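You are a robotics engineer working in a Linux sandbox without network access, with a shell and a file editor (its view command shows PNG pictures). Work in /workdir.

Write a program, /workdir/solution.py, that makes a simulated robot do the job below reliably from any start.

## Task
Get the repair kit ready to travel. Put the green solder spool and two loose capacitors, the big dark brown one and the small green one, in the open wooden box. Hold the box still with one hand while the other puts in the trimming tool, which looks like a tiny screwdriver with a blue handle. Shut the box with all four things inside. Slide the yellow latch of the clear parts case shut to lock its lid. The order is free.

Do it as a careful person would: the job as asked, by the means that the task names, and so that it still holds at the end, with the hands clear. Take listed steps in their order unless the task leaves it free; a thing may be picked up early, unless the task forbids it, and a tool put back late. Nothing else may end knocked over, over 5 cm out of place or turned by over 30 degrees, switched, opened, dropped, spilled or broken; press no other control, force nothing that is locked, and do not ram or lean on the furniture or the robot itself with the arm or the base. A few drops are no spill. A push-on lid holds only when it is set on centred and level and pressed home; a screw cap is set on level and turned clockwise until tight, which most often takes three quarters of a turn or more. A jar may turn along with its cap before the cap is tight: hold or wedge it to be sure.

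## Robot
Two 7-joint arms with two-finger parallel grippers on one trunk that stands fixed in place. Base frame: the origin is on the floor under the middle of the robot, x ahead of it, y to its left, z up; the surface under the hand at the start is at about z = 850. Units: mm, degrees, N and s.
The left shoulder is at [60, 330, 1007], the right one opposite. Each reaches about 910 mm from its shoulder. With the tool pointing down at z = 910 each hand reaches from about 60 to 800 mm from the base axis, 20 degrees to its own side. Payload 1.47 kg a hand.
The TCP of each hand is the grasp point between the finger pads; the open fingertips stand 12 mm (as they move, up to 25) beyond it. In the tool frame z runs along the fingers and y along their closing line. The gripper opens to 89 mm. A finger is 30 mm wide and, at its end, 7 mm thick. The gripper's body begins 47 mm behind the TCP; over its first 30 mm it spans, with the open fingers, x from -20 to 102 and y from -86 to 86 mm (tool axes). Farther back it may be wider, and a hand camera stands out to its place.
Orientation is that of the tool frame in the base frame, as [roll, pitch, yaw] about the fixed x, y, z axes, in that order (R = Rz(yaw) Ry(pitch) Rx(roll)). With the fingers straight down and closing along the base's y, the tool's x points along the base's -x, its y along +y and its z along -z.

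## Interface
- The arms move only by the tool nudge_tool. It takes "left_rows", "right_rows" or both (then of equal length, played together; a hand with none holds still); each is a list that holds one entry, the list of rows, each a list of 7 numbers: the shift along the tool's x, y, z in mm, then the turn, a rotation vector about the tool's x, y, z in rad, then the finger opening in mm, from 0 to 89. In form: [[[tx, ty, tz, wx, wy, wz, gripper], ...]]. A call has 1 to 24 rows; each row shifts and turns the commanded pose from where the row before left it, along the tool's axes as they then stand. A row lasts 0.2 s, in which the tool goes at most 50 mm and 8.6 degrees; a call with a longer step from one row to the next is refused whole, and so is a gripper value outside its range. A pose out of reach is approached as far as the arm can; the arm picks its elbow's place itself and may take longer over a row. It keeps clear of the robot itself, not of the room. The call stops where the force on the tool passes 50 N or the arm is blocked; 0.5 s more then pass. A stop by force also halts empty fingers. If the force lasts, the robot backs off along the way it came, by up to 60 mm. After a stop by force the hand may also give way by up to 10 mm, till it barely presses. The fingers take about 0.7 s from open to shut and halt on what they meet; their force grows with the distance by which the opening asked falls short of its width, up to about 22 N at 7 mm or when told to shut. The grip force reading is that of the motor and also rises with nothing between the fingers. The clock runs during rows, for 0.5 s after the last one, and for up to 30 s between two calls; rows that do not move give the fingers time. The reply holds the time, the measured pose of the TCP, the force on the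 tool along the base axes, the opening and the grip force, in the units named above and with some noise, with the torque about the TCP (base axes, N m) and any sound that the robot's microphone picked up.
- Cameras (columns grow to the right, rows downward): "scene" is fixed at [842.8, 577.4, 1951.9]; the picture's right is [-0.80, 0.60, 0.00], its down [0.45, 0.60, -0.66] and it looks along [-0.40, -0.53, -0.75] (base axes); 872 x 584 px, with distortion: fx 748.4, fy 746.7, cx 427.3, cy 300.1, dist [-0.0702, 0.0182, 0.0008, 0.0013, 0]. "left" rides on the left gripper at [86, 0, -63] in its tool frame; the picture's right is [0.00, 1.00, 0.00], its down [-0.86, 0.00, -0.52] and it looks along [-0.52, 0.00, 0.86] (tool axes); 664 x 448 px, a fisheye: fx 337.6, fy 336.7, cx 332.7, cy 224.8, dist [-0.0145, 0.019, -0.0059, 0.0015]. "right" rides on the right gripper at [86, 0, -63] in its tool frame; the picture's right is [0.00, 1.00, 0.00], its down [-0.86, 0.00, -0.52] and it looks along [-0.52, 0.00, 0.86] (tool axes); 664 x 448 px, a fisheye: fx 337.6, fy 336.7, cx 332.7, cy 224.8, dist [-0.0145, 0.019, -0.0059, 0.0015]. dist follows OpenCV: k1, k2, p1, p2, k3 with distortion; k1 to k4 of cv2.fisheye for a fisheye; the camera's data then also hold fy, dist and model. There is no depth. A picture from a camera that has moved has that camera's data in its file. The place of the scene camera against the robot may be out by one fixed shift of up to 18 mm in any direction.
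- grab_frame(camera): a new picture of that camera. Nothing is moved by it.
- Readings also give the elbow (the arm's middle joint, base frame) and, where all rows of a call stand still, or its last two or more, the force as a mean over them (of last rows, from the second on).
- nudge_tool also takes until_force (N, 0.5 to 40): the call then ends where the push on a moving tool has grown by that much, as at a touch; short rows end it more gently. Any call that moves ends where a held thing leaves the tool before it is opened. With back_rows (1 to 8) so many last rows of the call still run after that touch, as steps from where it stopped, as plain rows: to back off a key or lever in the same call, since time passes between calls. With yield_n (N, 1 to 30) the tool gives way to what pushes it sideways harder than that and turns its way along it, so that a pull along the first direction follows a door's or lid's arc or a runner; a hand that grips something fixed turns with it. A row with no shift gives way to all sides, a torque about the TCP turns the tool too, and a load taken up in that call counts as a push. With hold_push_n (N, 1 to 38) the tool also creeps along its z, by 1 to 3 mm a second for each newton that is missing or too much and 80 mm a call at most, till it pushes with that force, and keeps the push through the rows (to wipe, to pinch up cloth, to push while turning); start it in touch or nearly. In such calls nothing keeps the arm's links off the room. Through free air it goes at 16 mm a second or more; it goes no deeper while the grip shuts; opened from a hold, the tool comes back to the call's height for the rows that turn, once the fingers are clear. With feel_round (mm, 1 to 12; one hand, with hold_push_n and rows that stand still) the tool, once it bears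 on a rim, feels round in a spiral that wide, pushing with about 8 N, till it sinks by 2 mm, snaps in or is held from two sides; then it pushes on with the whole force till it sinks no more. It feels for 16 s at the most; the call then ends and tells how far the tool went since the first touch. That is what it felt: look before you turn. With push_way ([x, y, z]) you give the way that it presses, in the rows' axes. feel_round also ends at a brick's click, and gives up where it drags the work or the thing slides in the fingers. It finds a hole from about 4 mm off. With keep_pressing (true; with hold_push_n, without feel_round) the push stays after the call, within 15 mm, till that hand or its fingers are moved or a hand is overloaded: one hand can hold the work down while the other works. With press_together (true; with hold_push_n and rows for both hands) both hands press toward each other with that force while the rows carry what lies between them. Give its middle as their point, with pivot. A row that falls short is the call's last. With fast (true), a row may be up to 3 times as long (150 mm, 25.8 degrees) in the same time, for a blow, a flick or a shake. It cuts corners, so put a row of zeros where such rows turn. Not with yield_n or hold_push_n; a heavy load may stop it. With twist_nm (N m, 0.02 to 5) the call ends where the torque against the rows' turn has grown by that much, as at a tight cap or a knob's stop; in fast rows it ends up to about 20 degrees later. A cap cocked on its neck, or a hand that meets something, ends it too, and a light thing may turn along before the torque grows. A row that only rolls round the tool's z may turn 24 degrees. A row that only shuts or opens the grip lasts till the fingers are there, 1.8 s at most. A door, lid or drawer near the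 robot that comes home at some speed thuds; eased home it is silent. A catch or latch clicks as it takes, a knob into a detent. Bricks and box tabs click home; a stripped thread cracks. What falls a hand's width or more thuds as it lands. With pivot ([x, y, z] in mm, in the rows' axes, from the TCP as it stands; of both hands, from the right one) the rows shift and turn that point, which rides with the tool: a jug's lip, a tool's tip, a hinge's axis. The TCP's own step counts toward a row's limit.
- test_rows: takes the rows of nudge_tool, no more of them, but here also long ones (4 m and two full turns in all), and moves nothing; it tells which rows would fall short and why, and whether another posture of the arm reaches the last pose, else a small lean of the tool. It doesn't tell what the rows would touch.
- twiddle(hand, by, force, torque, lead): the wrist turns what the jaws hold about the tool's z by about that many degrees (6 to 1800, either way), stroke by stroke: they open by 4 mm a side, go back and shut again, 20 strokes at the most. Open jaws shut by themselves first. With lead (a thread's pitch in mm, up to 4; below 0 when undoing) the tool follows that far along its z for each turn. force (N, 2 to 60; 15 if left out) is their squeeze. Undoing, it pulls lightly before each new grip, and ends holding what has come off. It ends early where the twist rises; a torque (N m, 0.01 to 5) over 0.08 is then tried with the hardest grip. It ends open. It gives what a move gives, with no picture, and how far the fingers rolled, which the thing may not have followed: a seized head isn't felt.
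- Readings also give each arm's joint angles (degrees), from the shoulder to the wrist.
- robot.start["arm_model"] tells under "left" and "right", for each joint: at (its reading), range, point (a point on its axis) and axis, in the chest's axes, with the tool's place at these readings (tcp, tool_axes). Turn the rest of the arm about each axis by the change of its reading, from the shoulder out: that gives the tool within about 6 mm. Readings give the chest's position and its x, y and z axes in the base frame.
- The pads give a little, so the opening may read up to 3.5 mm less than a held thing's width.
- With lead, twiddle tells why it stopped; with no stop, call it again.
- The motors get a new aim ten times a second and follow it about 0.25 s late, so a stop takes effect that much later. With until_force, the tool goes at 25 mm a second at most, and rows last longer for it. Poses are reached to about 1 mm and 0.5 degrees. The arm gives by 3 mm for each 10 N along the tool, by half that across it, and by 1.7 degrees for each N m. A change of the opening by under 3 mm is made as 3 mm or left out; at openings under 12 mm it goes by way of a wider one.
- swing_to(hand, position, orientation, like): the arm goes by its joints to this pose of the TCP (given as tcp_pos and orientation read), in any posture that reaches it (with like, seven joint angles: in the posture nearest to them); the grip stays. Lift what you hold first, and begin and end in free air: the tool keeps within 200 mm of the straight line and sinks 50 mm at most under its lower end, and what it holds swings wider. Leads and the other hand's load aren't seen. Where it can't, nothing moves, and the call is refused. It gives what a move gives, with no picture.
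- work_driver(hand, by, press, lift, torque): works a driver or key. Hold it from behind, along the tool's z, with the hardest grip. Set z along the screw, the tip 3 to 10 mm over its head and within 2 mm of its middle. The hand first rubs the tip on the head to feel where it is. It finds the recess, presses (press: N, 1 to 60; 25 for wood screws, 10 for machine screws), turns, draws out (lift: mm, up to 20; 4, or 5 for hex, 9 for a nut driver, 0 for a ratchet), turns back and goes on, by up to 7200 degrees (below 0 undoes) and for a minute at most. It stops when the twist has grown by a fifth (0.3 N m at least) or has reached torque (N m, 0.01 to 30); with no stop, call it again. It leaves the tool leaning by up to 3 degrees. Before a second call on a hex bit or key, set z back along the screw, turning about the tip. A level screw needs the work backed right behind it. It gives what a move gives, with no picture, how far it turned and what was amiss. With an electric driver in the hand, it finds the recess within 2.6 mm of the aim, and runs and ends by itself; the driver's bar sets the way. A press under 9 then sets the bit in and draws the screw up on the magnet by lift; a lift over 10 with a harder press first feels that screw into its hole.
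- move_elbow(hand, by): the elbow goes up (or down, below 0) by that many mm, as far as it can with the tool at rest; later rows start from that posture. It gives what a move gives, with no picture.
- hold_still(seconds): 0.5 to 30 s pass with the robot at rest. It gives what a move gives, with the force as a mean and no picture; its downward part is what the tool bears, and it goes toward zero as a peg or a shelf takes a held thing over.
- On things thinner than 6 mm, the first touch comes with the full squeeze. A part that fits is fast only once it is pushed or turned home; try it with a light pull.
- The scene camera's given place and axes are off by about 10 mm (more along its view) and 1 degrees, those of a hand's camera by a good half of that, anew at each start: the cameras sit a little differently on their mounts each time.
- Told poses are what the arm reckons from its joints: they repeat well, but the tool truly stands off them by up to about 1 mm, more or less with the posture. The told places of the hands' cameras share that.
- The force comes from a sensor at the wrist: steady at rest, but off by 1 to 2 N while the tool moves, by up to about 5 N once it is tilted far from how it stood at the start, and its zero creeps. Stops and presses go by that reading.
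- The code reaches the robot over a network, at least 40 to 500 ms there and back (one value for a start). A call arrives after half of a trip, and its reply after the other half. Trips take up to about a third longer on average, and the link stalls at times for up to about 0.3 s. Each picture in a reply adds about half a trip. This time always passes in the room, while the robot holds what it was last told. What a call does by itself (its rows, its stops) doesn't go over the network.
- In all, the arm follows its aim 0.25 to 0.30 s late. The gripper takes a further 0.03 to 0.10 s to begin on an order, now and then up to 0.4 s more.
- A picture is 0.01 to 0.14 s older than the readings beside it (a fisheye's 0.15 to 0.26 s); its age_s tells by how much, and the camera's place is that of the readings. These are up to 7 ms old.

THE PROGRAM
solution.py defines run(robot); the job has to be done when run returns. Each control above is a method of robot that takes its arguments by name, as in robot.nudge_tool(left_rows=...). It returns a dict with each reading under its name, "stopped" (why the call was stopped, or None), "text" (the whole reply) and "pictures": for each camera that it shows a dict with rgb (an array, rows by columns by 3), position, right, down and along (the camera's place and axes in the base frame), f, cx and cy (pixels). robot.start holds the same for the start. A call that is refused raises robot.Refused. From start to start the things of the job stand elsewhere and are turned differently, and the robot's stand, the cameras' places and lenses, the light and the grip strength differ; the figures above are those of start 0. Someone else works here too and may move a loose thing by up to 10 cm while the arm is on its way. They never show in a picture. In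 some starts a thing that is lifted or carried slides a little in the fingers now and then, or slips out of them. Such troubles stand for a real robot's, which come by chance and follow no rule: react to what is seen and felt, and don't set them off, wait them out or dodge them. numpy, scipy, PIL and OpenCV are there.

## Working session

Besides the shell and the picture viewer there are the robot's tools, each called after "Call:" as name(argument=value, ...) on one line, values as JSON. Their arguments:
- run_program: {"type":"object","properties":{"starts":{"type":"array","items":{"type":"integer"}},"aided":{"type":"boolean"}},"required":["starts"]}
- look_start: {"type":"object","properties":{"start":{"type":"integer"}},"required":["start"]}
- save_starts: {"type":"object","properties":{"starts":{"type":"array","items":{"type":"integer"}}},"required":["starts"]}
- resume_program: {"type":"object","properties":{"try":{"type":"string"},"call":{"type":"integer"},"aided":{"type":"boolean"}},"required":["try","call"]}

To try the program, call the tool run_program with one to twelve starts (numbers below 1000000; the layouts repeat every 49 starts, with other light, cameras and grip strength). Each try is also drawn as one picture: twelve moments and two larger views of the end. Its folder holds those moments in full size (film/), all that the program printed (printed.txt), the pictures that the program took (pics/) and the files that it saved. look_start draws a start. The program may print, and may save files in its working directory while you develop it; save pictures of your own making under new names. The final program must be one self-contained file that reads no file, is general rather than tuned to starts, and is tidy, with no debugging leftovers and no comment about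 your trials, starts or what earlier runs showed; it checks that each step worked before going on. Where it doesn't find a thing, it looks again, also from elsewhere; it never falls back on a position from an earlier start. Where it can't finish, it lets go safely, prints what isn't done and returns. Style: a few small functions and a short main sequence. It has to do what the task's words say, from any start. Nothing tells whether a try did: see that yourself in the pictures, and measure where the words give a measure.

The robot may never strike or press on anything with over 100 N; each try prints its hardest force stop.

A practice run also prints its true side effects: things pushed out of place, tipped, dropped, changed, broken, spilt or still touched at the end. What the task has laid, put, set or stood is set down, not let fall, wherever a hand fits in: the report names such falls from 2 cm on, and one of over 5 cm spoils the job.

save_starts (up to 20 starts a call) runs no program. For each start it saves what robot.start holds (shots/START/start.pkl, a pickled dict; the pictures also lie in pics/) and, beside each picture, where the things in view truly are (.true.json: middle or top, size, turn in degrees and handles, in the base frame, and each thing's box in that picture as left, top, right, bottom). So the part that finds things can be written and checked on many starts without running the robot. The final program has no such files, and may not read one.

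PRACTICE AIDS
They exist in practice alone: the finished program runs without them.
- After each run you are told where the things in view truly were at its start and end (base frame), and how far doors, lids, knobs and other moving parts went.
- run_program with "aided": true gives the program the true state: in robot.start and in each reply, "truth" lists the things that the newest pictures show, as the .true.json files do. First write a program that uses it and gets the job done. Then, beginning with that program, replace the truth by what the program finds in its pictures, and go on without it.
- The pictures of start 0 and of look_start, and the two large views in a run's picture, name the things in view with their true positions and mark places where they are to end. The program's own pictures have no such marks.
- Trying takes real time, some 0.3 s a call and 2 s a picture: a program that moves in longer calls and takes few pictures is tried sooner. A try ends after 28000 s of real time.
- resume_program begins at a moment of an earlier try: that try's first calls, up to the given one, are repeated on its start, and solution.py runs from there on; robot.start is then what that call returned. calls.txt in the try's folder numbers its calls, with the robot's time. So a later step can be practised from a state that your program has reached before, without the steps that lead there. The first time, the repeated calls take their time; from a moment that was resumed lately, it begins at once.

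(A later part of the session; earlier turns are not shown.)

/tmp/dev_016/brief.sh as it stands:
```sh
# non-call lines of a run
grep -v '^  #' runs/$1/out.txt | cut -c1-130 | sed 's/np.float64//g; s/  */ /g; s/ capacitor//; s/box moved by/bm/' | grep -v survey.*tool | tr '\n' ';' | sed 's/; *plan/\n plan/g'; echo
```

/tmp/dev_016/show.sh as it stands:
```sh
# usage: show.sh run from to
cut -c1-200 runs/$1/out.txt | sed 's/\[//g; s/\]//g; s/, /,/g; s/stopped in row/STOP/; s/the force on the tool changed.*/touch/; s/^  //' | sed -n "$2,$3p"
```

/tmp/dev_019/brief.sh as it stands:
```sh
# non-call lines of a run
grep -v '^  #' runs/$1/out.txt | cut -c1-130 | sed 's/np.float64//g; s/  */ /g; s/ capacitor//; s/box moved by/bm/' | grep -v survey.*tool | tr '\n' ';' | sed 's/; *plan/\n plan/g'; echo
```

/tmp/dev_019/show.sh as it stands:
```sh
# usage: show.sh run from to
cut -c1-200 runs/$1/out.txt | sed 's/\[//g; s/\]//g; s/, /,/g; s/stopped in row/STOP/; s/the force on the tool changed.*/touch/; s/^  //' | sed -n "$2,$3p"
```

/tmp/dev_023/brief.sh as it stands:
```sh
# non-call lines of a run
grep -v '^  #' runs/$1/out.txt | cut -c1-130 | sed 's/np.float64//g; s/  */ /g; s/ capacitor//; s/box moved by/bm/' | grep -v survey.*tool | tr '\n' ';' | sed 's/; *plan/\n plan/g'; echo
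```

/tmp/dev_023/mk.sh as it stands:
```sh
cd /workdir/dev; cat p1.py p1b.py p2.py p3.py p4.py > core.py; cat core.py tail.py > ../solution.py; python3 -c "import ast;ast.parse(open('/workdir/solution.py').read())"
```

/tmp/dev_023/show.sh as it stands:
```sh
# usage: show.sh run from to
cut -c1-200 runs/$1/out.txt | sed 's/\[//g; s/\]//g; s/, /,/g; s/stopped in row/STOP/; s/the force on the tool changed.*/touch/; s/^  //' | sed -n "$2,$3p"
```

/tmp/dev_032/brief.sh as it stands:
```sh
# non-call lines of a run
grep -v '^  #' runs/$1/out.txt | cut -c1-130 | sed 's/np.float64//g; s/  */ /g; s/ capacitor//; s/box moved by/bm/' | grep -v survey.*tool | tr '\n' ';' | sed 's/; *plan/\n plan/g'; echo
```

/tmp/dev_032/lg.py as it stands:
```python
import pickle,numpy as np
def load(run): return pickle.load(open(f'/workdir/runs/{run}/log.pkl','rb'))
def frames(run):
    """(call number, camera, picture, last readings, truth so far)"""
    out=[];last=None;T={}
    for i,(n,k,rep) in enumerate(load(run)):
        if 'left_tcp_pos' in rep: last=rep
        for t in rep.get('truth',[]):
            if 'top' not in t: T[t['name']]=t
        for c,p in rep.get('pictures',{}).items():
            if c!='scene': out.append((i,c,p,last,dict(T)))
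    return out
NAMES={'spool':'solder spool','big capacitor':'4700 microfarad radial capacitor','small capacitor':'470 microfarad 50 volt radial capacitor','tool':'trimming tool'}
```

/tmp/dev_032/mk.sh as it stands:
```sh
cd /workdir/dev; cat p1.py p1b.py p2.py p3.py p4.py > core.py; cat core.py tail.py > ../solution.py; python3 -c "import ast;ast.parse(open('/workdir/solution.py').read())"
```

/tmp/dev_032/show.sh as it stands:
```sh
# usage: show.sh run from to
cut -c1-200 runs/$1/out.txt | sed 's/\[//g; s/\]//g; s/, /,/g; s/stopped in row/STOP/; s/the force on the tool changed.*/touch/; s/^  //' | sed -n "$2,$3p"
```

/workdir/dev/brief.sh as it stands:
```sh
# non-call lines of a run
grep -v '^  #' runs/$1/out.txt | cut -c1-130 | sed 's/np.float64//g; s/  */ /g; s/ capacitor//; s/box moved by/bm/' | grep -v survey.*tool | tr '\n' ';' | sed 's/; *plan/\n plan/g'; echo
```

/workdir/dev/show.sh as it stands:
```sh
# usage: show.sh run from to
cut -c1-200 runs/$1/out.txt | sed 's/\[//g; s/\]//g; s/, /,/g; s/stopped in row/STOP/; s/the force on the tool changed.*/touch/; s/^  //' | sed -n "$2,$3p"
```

```bash
cd /workdir; sh dev/brief.sh 034_start74; sh dev/brief.sh 034_start81
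```

```text
 survey 210 (0.96, 480) {'spo': (412.0, -93.0, 63), 'sma': (401.0, -191.0, 177), 'big': (251.0, 85.0, 77), 'too': (244.0, -305.0,
 plan tool right True [ 10. -0. -56.] [12. 36. 10.] [[-0.0, 0.6, -0.8], [43.8, -46.1, 58.2]]; seen tool [ 243.5 -308.5 850. ] -95 off 3.4 0 doubt 0.052 (-0.23, 5); bm [ 0.1 -3.2] -0.3 (0.99, 223);pack: the fingers did not get hold of the box's wall; route 18 940.0 0.0 0.45; survey 210 (0.96, 489) {'spo': (413.0, -91.0, 159), 'big': (251.0, 85.0, 75), 'sma': (400.0, -192.0, 178), 'too': (244.0, -307.0
 plan tool right True [ 10. -0. -56.] [12. 36. 10.] [[-0.0, 0.8, -0.6], [43.8, -38.9, 57.1]]; seen tool [ 243.2 -308. 850. ] -94 off 1.4 1 doubt 0.051 (-0.24, 5); bm [-0.4 -2.6] -0.2 (0.83, 186); route 18 940.0 -70.0 0.2; bm [-0.5 2.6] 0.2 (0.96, 197); down tool [12.3 35.4 9.8] -89
 plan small left True [ 0. 0. -57.] [ 17. -37. 18.] None; seen small [ 402.3 -191.4 850. ] 178 off 2.5 0 doubt 0.041 ; route 18 900.0 -140.0 0.2; bm [ 1.1 -1.4] 0.1 (0.95, 189); down small [ 17.7 -37.3 9.7] -180
 plan spool left True [ 0. 0. -57.] [-13. -19. 19.] None; seen spool [414.6 -91.7 850. ] 129 off 2.1 0 doubt 0.027 ; route 6 900.0 70.0 0.45; RIM [ 286. -177. 886.];pack: stood up; survey 210 (0.97, 485) {'spo': (295.0, -169.0, 169), 'big': (251.0, 85.0, 75), 'box': (394.0, 225.0, 119), 'lat': (626.0, -301.0
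 plan spool left False [ 0. -0. -57.] [364. 6. 873.] None; seen spool [ 294.7 -172.2 872. ] 171 off 3.0 2 doubt 0.037 ; route 18 900.0 0.0 0.45
 plan spool right True [ 0. -0. -57.] [-13. -18. 20.] None; seen spool [350.9 -4.6 850. ] -130 off 17.0 0 doubt 0.029 
 plan spool right True [ 0. -0. -57.] [-13. -18. 20.] None; seen spool [351.2 -4.5 850. ] -130 off 0.3 0 doubt 0.025 ; route 18 900.0 -140.0 0.0; bm [-2. -0.2] -0.6 (0.91, 188); down spool [-13.8 -19.4 10.6] 177
 plan big left True [ 0. -0. -57.] [-10. 34. 23.] None; seen big [250.6 85. 850. ] 76 off 0.4 1 doubt 0.035 ; route 18 900.0 -140.0 0.45; bm [ 1.8 -1.2] 0.9 (0.91, 231); down big [-11.4 34.2 10.1] -180; bm [-0.7 -0.7] -0.7 (0.92, 133); lid gap 2.0; latch [16. 0.3] slid 13.0;The repair kit is ready to travel.;cpu 66 calls 260;
 survey 210 (0.92, 665) {'spo': (327.0, -138.0, 66), 'big': (388.0, -255.0, 36), 'too': (411.0, -158.0, -122), 'sma': (229.0, -27
 plan tool right True [ 0. 0. -57.] [ 12. -36. 10.] [[-0.0, -0.6, -0.8], [43.8, 46.1, 58.2]]; seen tool [ 409.9 -159.3 850. ] -122 off 1.2 0 doubt 0.037 (-0.24, 7); route 18 900.0 0.0 0.45; bm [0.9 0.6] 0.2 (0.97, 256); route 18 1020.0 140.0 0.0; bm [-1.4 0.2] -0.0 (0.98, 181); down tool [ 12.4 -36.4 11.4] 87
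 plan small right True [ 10. 0. -56.] [17. 37. 18.] None; seen small [ 228. -271.3 850. ] -109 off 1.6 0 doubt 0.044 ; route 18 940.0 -140.0 0.2; bm [-1.1 -1.5] 0.1 (0.91, 202); down small [17.9 37.5 10.2] 180
 plan spool left True [ 0. -0. -57.] [-14. 19. 20.] None; seen spool [ 327.8 -136.3 850. ] 126 off 1.9 0 doubt 0.025 ;pack: the left hand did not get there (stopped in row 5 (left hand): the held thing left the tool; the commanded pose is now the m; survey 208 (0.89, 698) {'spo': (281.0, -165.0, -133), 'big': (387.0, -255.0, 35), 'box': (411.0, 100.0, 87), 'lat': (626.0, -250
 plan spool left False [ 0. -0. -57.] [322. -67. 873.] None; seen spool [ 285.4 -166.4 872. ] -133 off 4.3 0 doubt 0.034 ; route 18 900.0 70.0 0.0;pack: the left hand did not get there (stopped in row 6 (left hand): the held thing left the tool; the commanded pose is now the m; survey 210 (0.92, 1509) {'spo': (382.0, -128.0, 71), 'big': (388.0, -256.0, 35), 'box': (412.0, 100.0, 87), 'lat': (627.0, -250.
 plan spool right True [ 0. 0. -57.] [-14. 19. 20.] None; seen spool [ 379.7 -129.3 850. ] -154 off 2.4 0 doubt 0.027 ; route 18 1140.0 -210.0 0.2; RIM [287. -47. 886.];pack: stood up; survey 210 (0.89, 696) {'spo': (282.0, -51.0, -162), 'big': (388.0, -255.0, 35), 'box': (412.0, 100.0, 87), 'lat': (627.0, -250.
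 plan spool left False [ 0. -0. -57.] [344. -53. 873.] None; seen spool [283.5 -50.7 872. ] -161 off 1.3 1 doubt 0.044 ; route 18 900.0 0.0 0.45
 plan spool right True [ 0. 0. -57.] [-14. 19. 20.] None; seen spool [343.1 -55.6 850. ] -59 off 2.7 0 doubt 0.027 ; route 18 1060.0 0.0 0.2; bm [-3.2 -0.5] 0.2 (0.85, 197); down spool [-12.9 18.2 11.3] 177
 plan big right True [ 0. -0. -57.] [-10. -34. 22.] None; seen big [ 386.9 -255.7 850. ] -145 off 1.0 0 doubt 0.033 ; route 18 900.0 140.0 0.0; bm [-0.4 0.4] -1.0 (0.93, 231); down big [-10.5 -33.7 19.1] -179; bm [ 1.8 -1.5] 0.5 (0.91, 122); lid gap 1.9; latch [15.7 0.8] slid 12.7;The repair kit is ready to travel.;cpu 230 calls 310;
```

View /workdir/runs/034_start81/film.png

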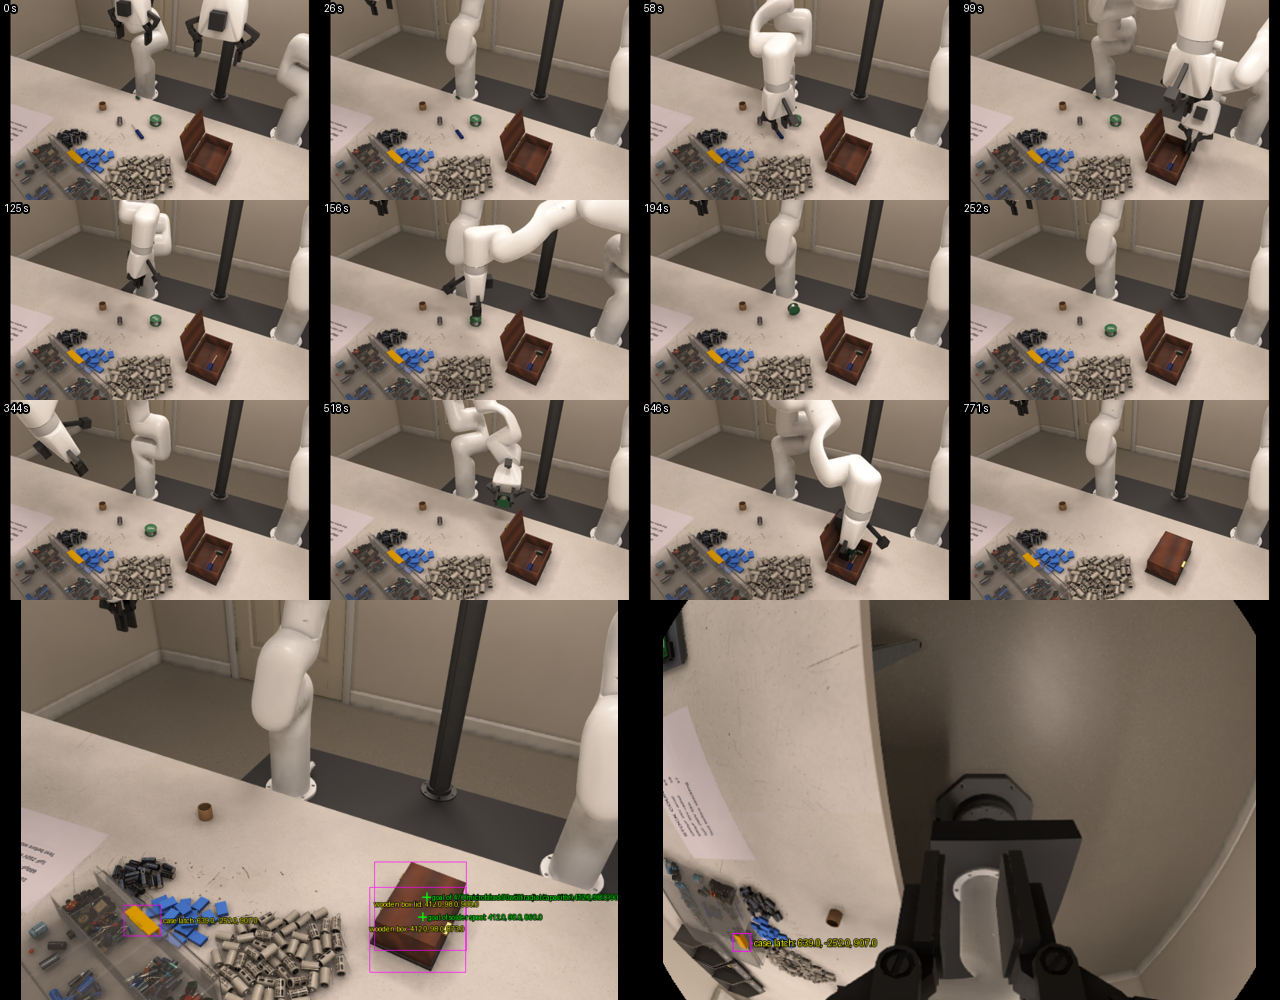

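```bash
cd /workdir; grep -n "did not get hold" runs/034_start74/out.txt runs/033_start74/out.txt runs/032_start74/out.txt; n=$(grep -n "did not get hold" runs/034_start74/out.txt | head -1 | cut -d: -f1); sh dev/show.sh 034_start74 $((n-14)) $((n+8)); echo; grep -n "held thing left" runs/034_start81/out.txt | cut -c1-220
```

```text
runs/034_start74/out.txt:34:pack: the fingers did not get hold of the box's wall
# 24 52 line_up>travel r 245.3,-288.4,932.1 F 0.2,0.0,0.0 w 26.7 q 25,-57,-1,164,-10,78,-58 
# 26 line_up>look grab_frame right 
seen tool  243.5 -308.5  850.  -95 off 3.4 0 doubt 0.052 (-0.23,5)
# 27 55 pack>pick_up r 245.1,-294.9,916.4 F 0.0,0.1,0.0 w 26.7 q 24,-58,-2,167,-11,76,-59 
# 28 57 pick_up>touch r 243.9,-301.7,877.9 F 0.2,0.1,-0.1 w 26.7 q 23,-57,-4,173,-13,68,-59 
# 29 58 pick_up>grip r 243.9,-301.7,878.0 F 0.2,0.3,0.0 w 12.7 q 23,-57,-4,173,-13,68,-59 
# 30 60 pack>pick_up r 244.8,-292.3,940.1 F 0.1,0.0,-0.3 w 12.7 q 25,-58,-2,164,-11,80,-60 
# 31 62 travel>swing l 343.5,273.0,1120.4 F 0.2,-0.2,-0.2 w 88.7 q -8,-11,0,106,22,118,36 
# 32 63 travel>grip l 344.0,273.4,1120.1 F -0.3,0.1,-0.3 w 19.5 q -9,-11,0,106,22,118,36 
# 33 65 hold_box>travel l 344.3,273.1,968.4 F -0.1,0.1,0.0 w 19.5 q -8,-8,2,128,21,95,28 
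# 35 hold_box>look grab_frame left 
box moved by  0.1 -3.2 -0.3 (0.99,223)
# 36 68 pack>hold_box l 346.7,275.6,967.8 F 0.0,0.3,-0.3 w 19.5 q -8,-8,1,128,20,95,28 
# 37 71 hold_box>touch l 347.1,276.4,911.9 F 0.2,0.3,0.6 w 19.5 q -8,-3,2,132,20,86,25 STOP 12 (left hand): touch
pack: the fingers did not get hold of the box's wall
# 38 72 free_hands l 372.0,296.3,950.4 F -0.1,0.3,-0.4 w 19.5 q -9,-1,0,123,19,94,26 
# 39 73 free_hands>grip r 244.9,-292.3,939.9 F 0.2,0.0,-0.3 w 12.7 q 25,-58,-2,164,-11,80,-60 
# 40 75 free_hands r 244.5,-292.1,989.5 F 0.3,0.0,-0.3 w 12.7 q 25,-58,-1,156,-10,88,-61 
# 41 79 park>travel l 371.3,296.6,1120.7 F -0.2,-0.1,0.0 w 19.5 q -9,-4,-1,100,20,120,33 
# 42 82 travel>swing l 100.7,740.1,1119.6 F -0.1,0.3,-0.3 w 19.5 q -81,-12,-3,105,-1,87,6 
route 18 940.0 0.0 0.45
# 43 83 set_on_table>travel r 245.1,-292.4,939.6 F 0.0,0.0,-0.3 w 12.7 q 25,-58,-2,164,-11,80,-59 
# 44 84 free_hands>set_on_table r 245.1,-296.8,915.7 F 0.4,0.3,0.0 w 12.7 q 24,-58,-3,168,-12,76,-60 

86:  # 83 165 pack>pick_up l [328.4, -136.7, 937.9] F [-0.7, -0.7, -0.1] w 13.6 q [56, 14, 5, 104, -1, 62, 7] stopped in row 5 (left hand): the held thing left the tool; the commanded pose is now the measured one
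87:pack: the left hand did not get there (stopped in row 5 (left hand): the held thing left the tool; the commanded pose is now the measured one)
121:  # 120 242 set_on_table>travel l [352.7, -136.4, 945.4] F [-0.4, -0.7, -0.7] w 0.0 q [65, 20, -3, 95, -12, 70, 108] stopped in row 6 (left hand): the held thing left the tool; the commanded pose is now the measured 
122:pack: the left hand did not get there (stopped in row 6 (left hand): the held thing left the tool; the commanded pose is now the measured one)
```

```bash
cd /workdir; for r in 032 033 034; do grep -h "survey" runs/${r}_start74/out.txt | grep -v '#' | grep -o "'box': ([^)]*)" | uniq | tr '\n' ' '; echo; grep -h "^pack\|^close\|^lock" runs/${r}_start74/out.txt | cut -c1-100| head -5; done; cat dev/pics.py; ls runs/034_start74/film | head -20
```

```text
'box': (336.0, 211.0, 129) 
'box': (337.0, 210.0, 129) 'box': (336.0, 212.0, 129) 'box': (335.0, 211.0, 129) 'box': (336.0, 211.0, 129) 'box': (336.0, 212.0, 129) 'box': (336.0, 211.0, 129) 
pack: stood up
pack: the spool is not where it was
pack: the spool is not where it was
pack: the spool is not where it was
pack: the small capacitor is not in sight
'box': (336.0, 211.0, 129) 'box': (393.0, 226.0, 119) 'box': (394.0, 225.0, 119) 
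pack: the fingers did not get hold of the box's wall
pack: stood up
import sys; sys.path.insert(0,'/workdir/dev')
from lg import *; from mont import mont; import cv2
run=sys.argv[1]; want=[int(a) for a in sys.argv[4:]]
ims=[]
for i,c,p,last,T in frames(run):
    if (not want and i>0) or i in want:
        im=p['rgb'][...,::-1].copy(); cv2.putText(im,f'{i} {c}',(5,25),0,0.9,(0,0,255),2); ims.append(im)
mont(ims,int(sys.argv[2]),scale=float(sys.argv[3]))
00_0s.png
01_30s.png
02_62s.png
03_84s.png
04_107s.png
05_139s.png
06_177s.png
07_208s.png
08_263s.png
09_346s.png
10_409s.png
11_499s.png
```

View /workdir/runs/034_start74/film.png

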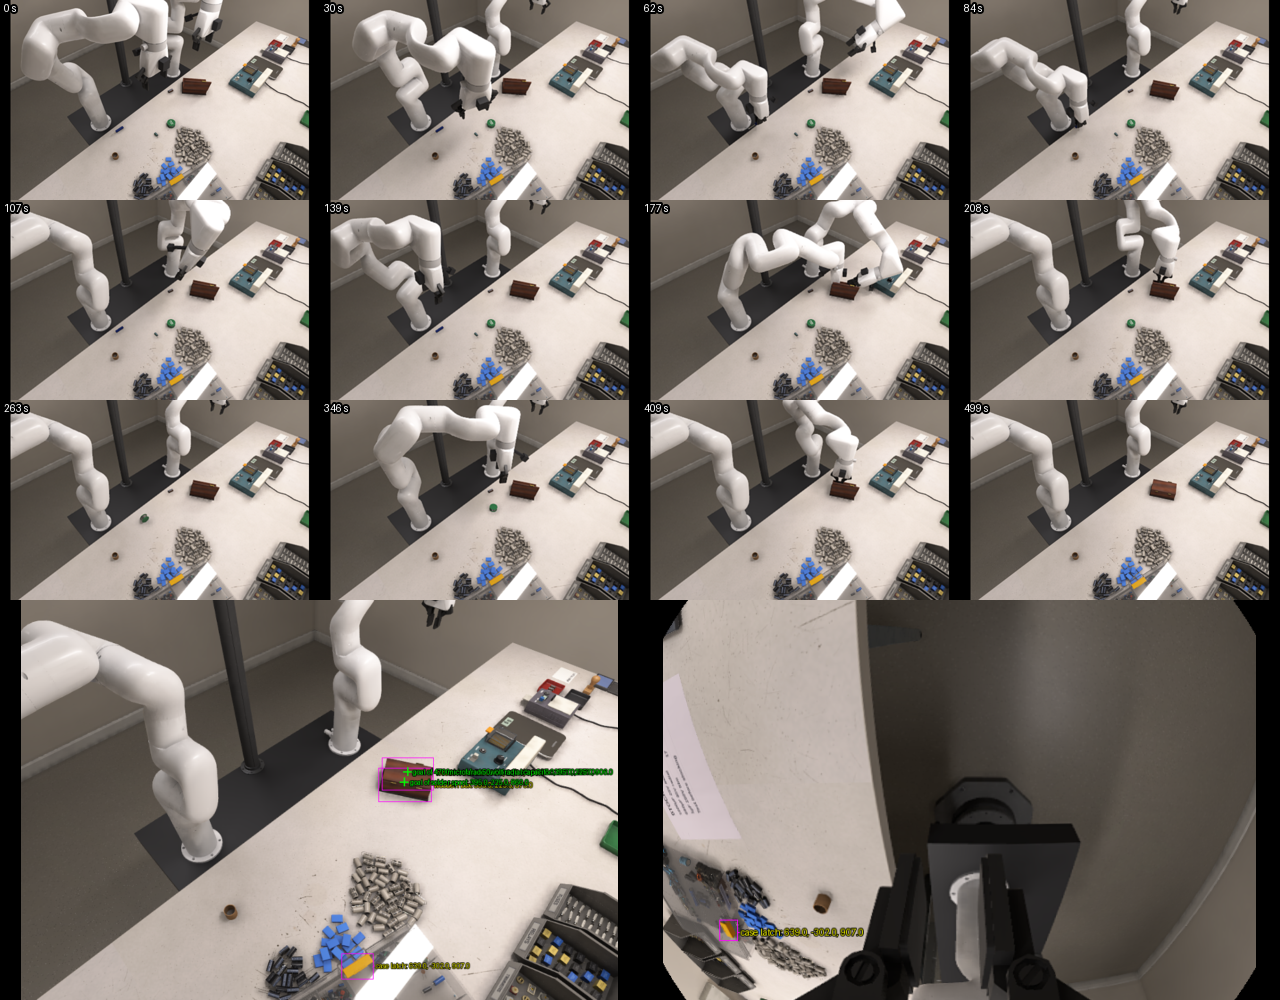

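```bash
cd /workdir/dev; sh mk.sh; cat t_rand.py | head -70; wc -l t_route.py
```

```text
"""random layouts through the kinematic dry run; usage: t_rand.py seed0 seed1"""
import sys,traceback
src=open('t_route.py').read()
exec(src[:src.index('for s in [int')])
_lg=lid_gap
def rand_world(seed):
    r=np.random.default_rng(seed); S=[s for s in tr.starts() if s<49 and s!=1]
    b=world(int(r.choice(S))); b.readings=dict(b.readings); b.loose={}; box0=b.box; b.box=None
    while True:
        o=world(int(r.choice(S))).box; box=shift(*o[:2,3]+r.normal(0,35,2),TABLE)@turn(z=r.uniform(0,360))
        if min(c[:,0].min() for c in corners(box@box_blocks(105)[:1]))>b.edge+5 and gaps((box@box_blocks(105))[None],b.obstacles()[1:],50)[0]>20 and np.linalg.norm(box[:2,3]-(60,330))>225: break
    b.box=box
    for k in THINGS:
        while True:
            p=shift(r.uniform(b.edge+25,500),r.uniform(-385,140),TABLE)@turn(z=r.uniform(0,360))
            if gaps((p@THINGS[k].blocks)[None],b.obstacles()[1:],50)[0]>28 and np.linalg.norm(p[:2,3]-(60,-330))>165: break
        b.loose[k]=p
    return b
if __name__=='__main__':
  out=[]
  def print(*a,**k):
    if a[0]=='  plan' and not a[3]: out.append('relay '+a[1][:3])
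    if a[0]=='  slide': out.append('slide %s %s %s'%(a[1][0],a[2],a[3]))
  for s in range(int(sys.argv[1]),int(sys.argv[2])) if len(sys.argv)==3 else map(int,sys.argv[1:]):
    b=rand_world(s); t=time.time(); out.clear(); info=str([*b.box[:2,3].round().tolist(),round(heading_of(b.box))])
    try:
        for a in b.arms: lookout(a,*LOOKOUTS[-1])
        for k in THINGS: pack(b,k)
        lid_gap=lambda b,f=_lg:f(b)*0; close_box(b); lock(b)
        for a in b.arms: a.park()
    except Trouble as e: out.append('TROUBLE %s %s %s'%(e,k[:3],[f.name for f in traceback.extract_tb(e.__traceback__)][1:-1]))
    _print(s,info,'%.0fs'%(time.time()-t),*out,flush=True)
33 t_route.py
```

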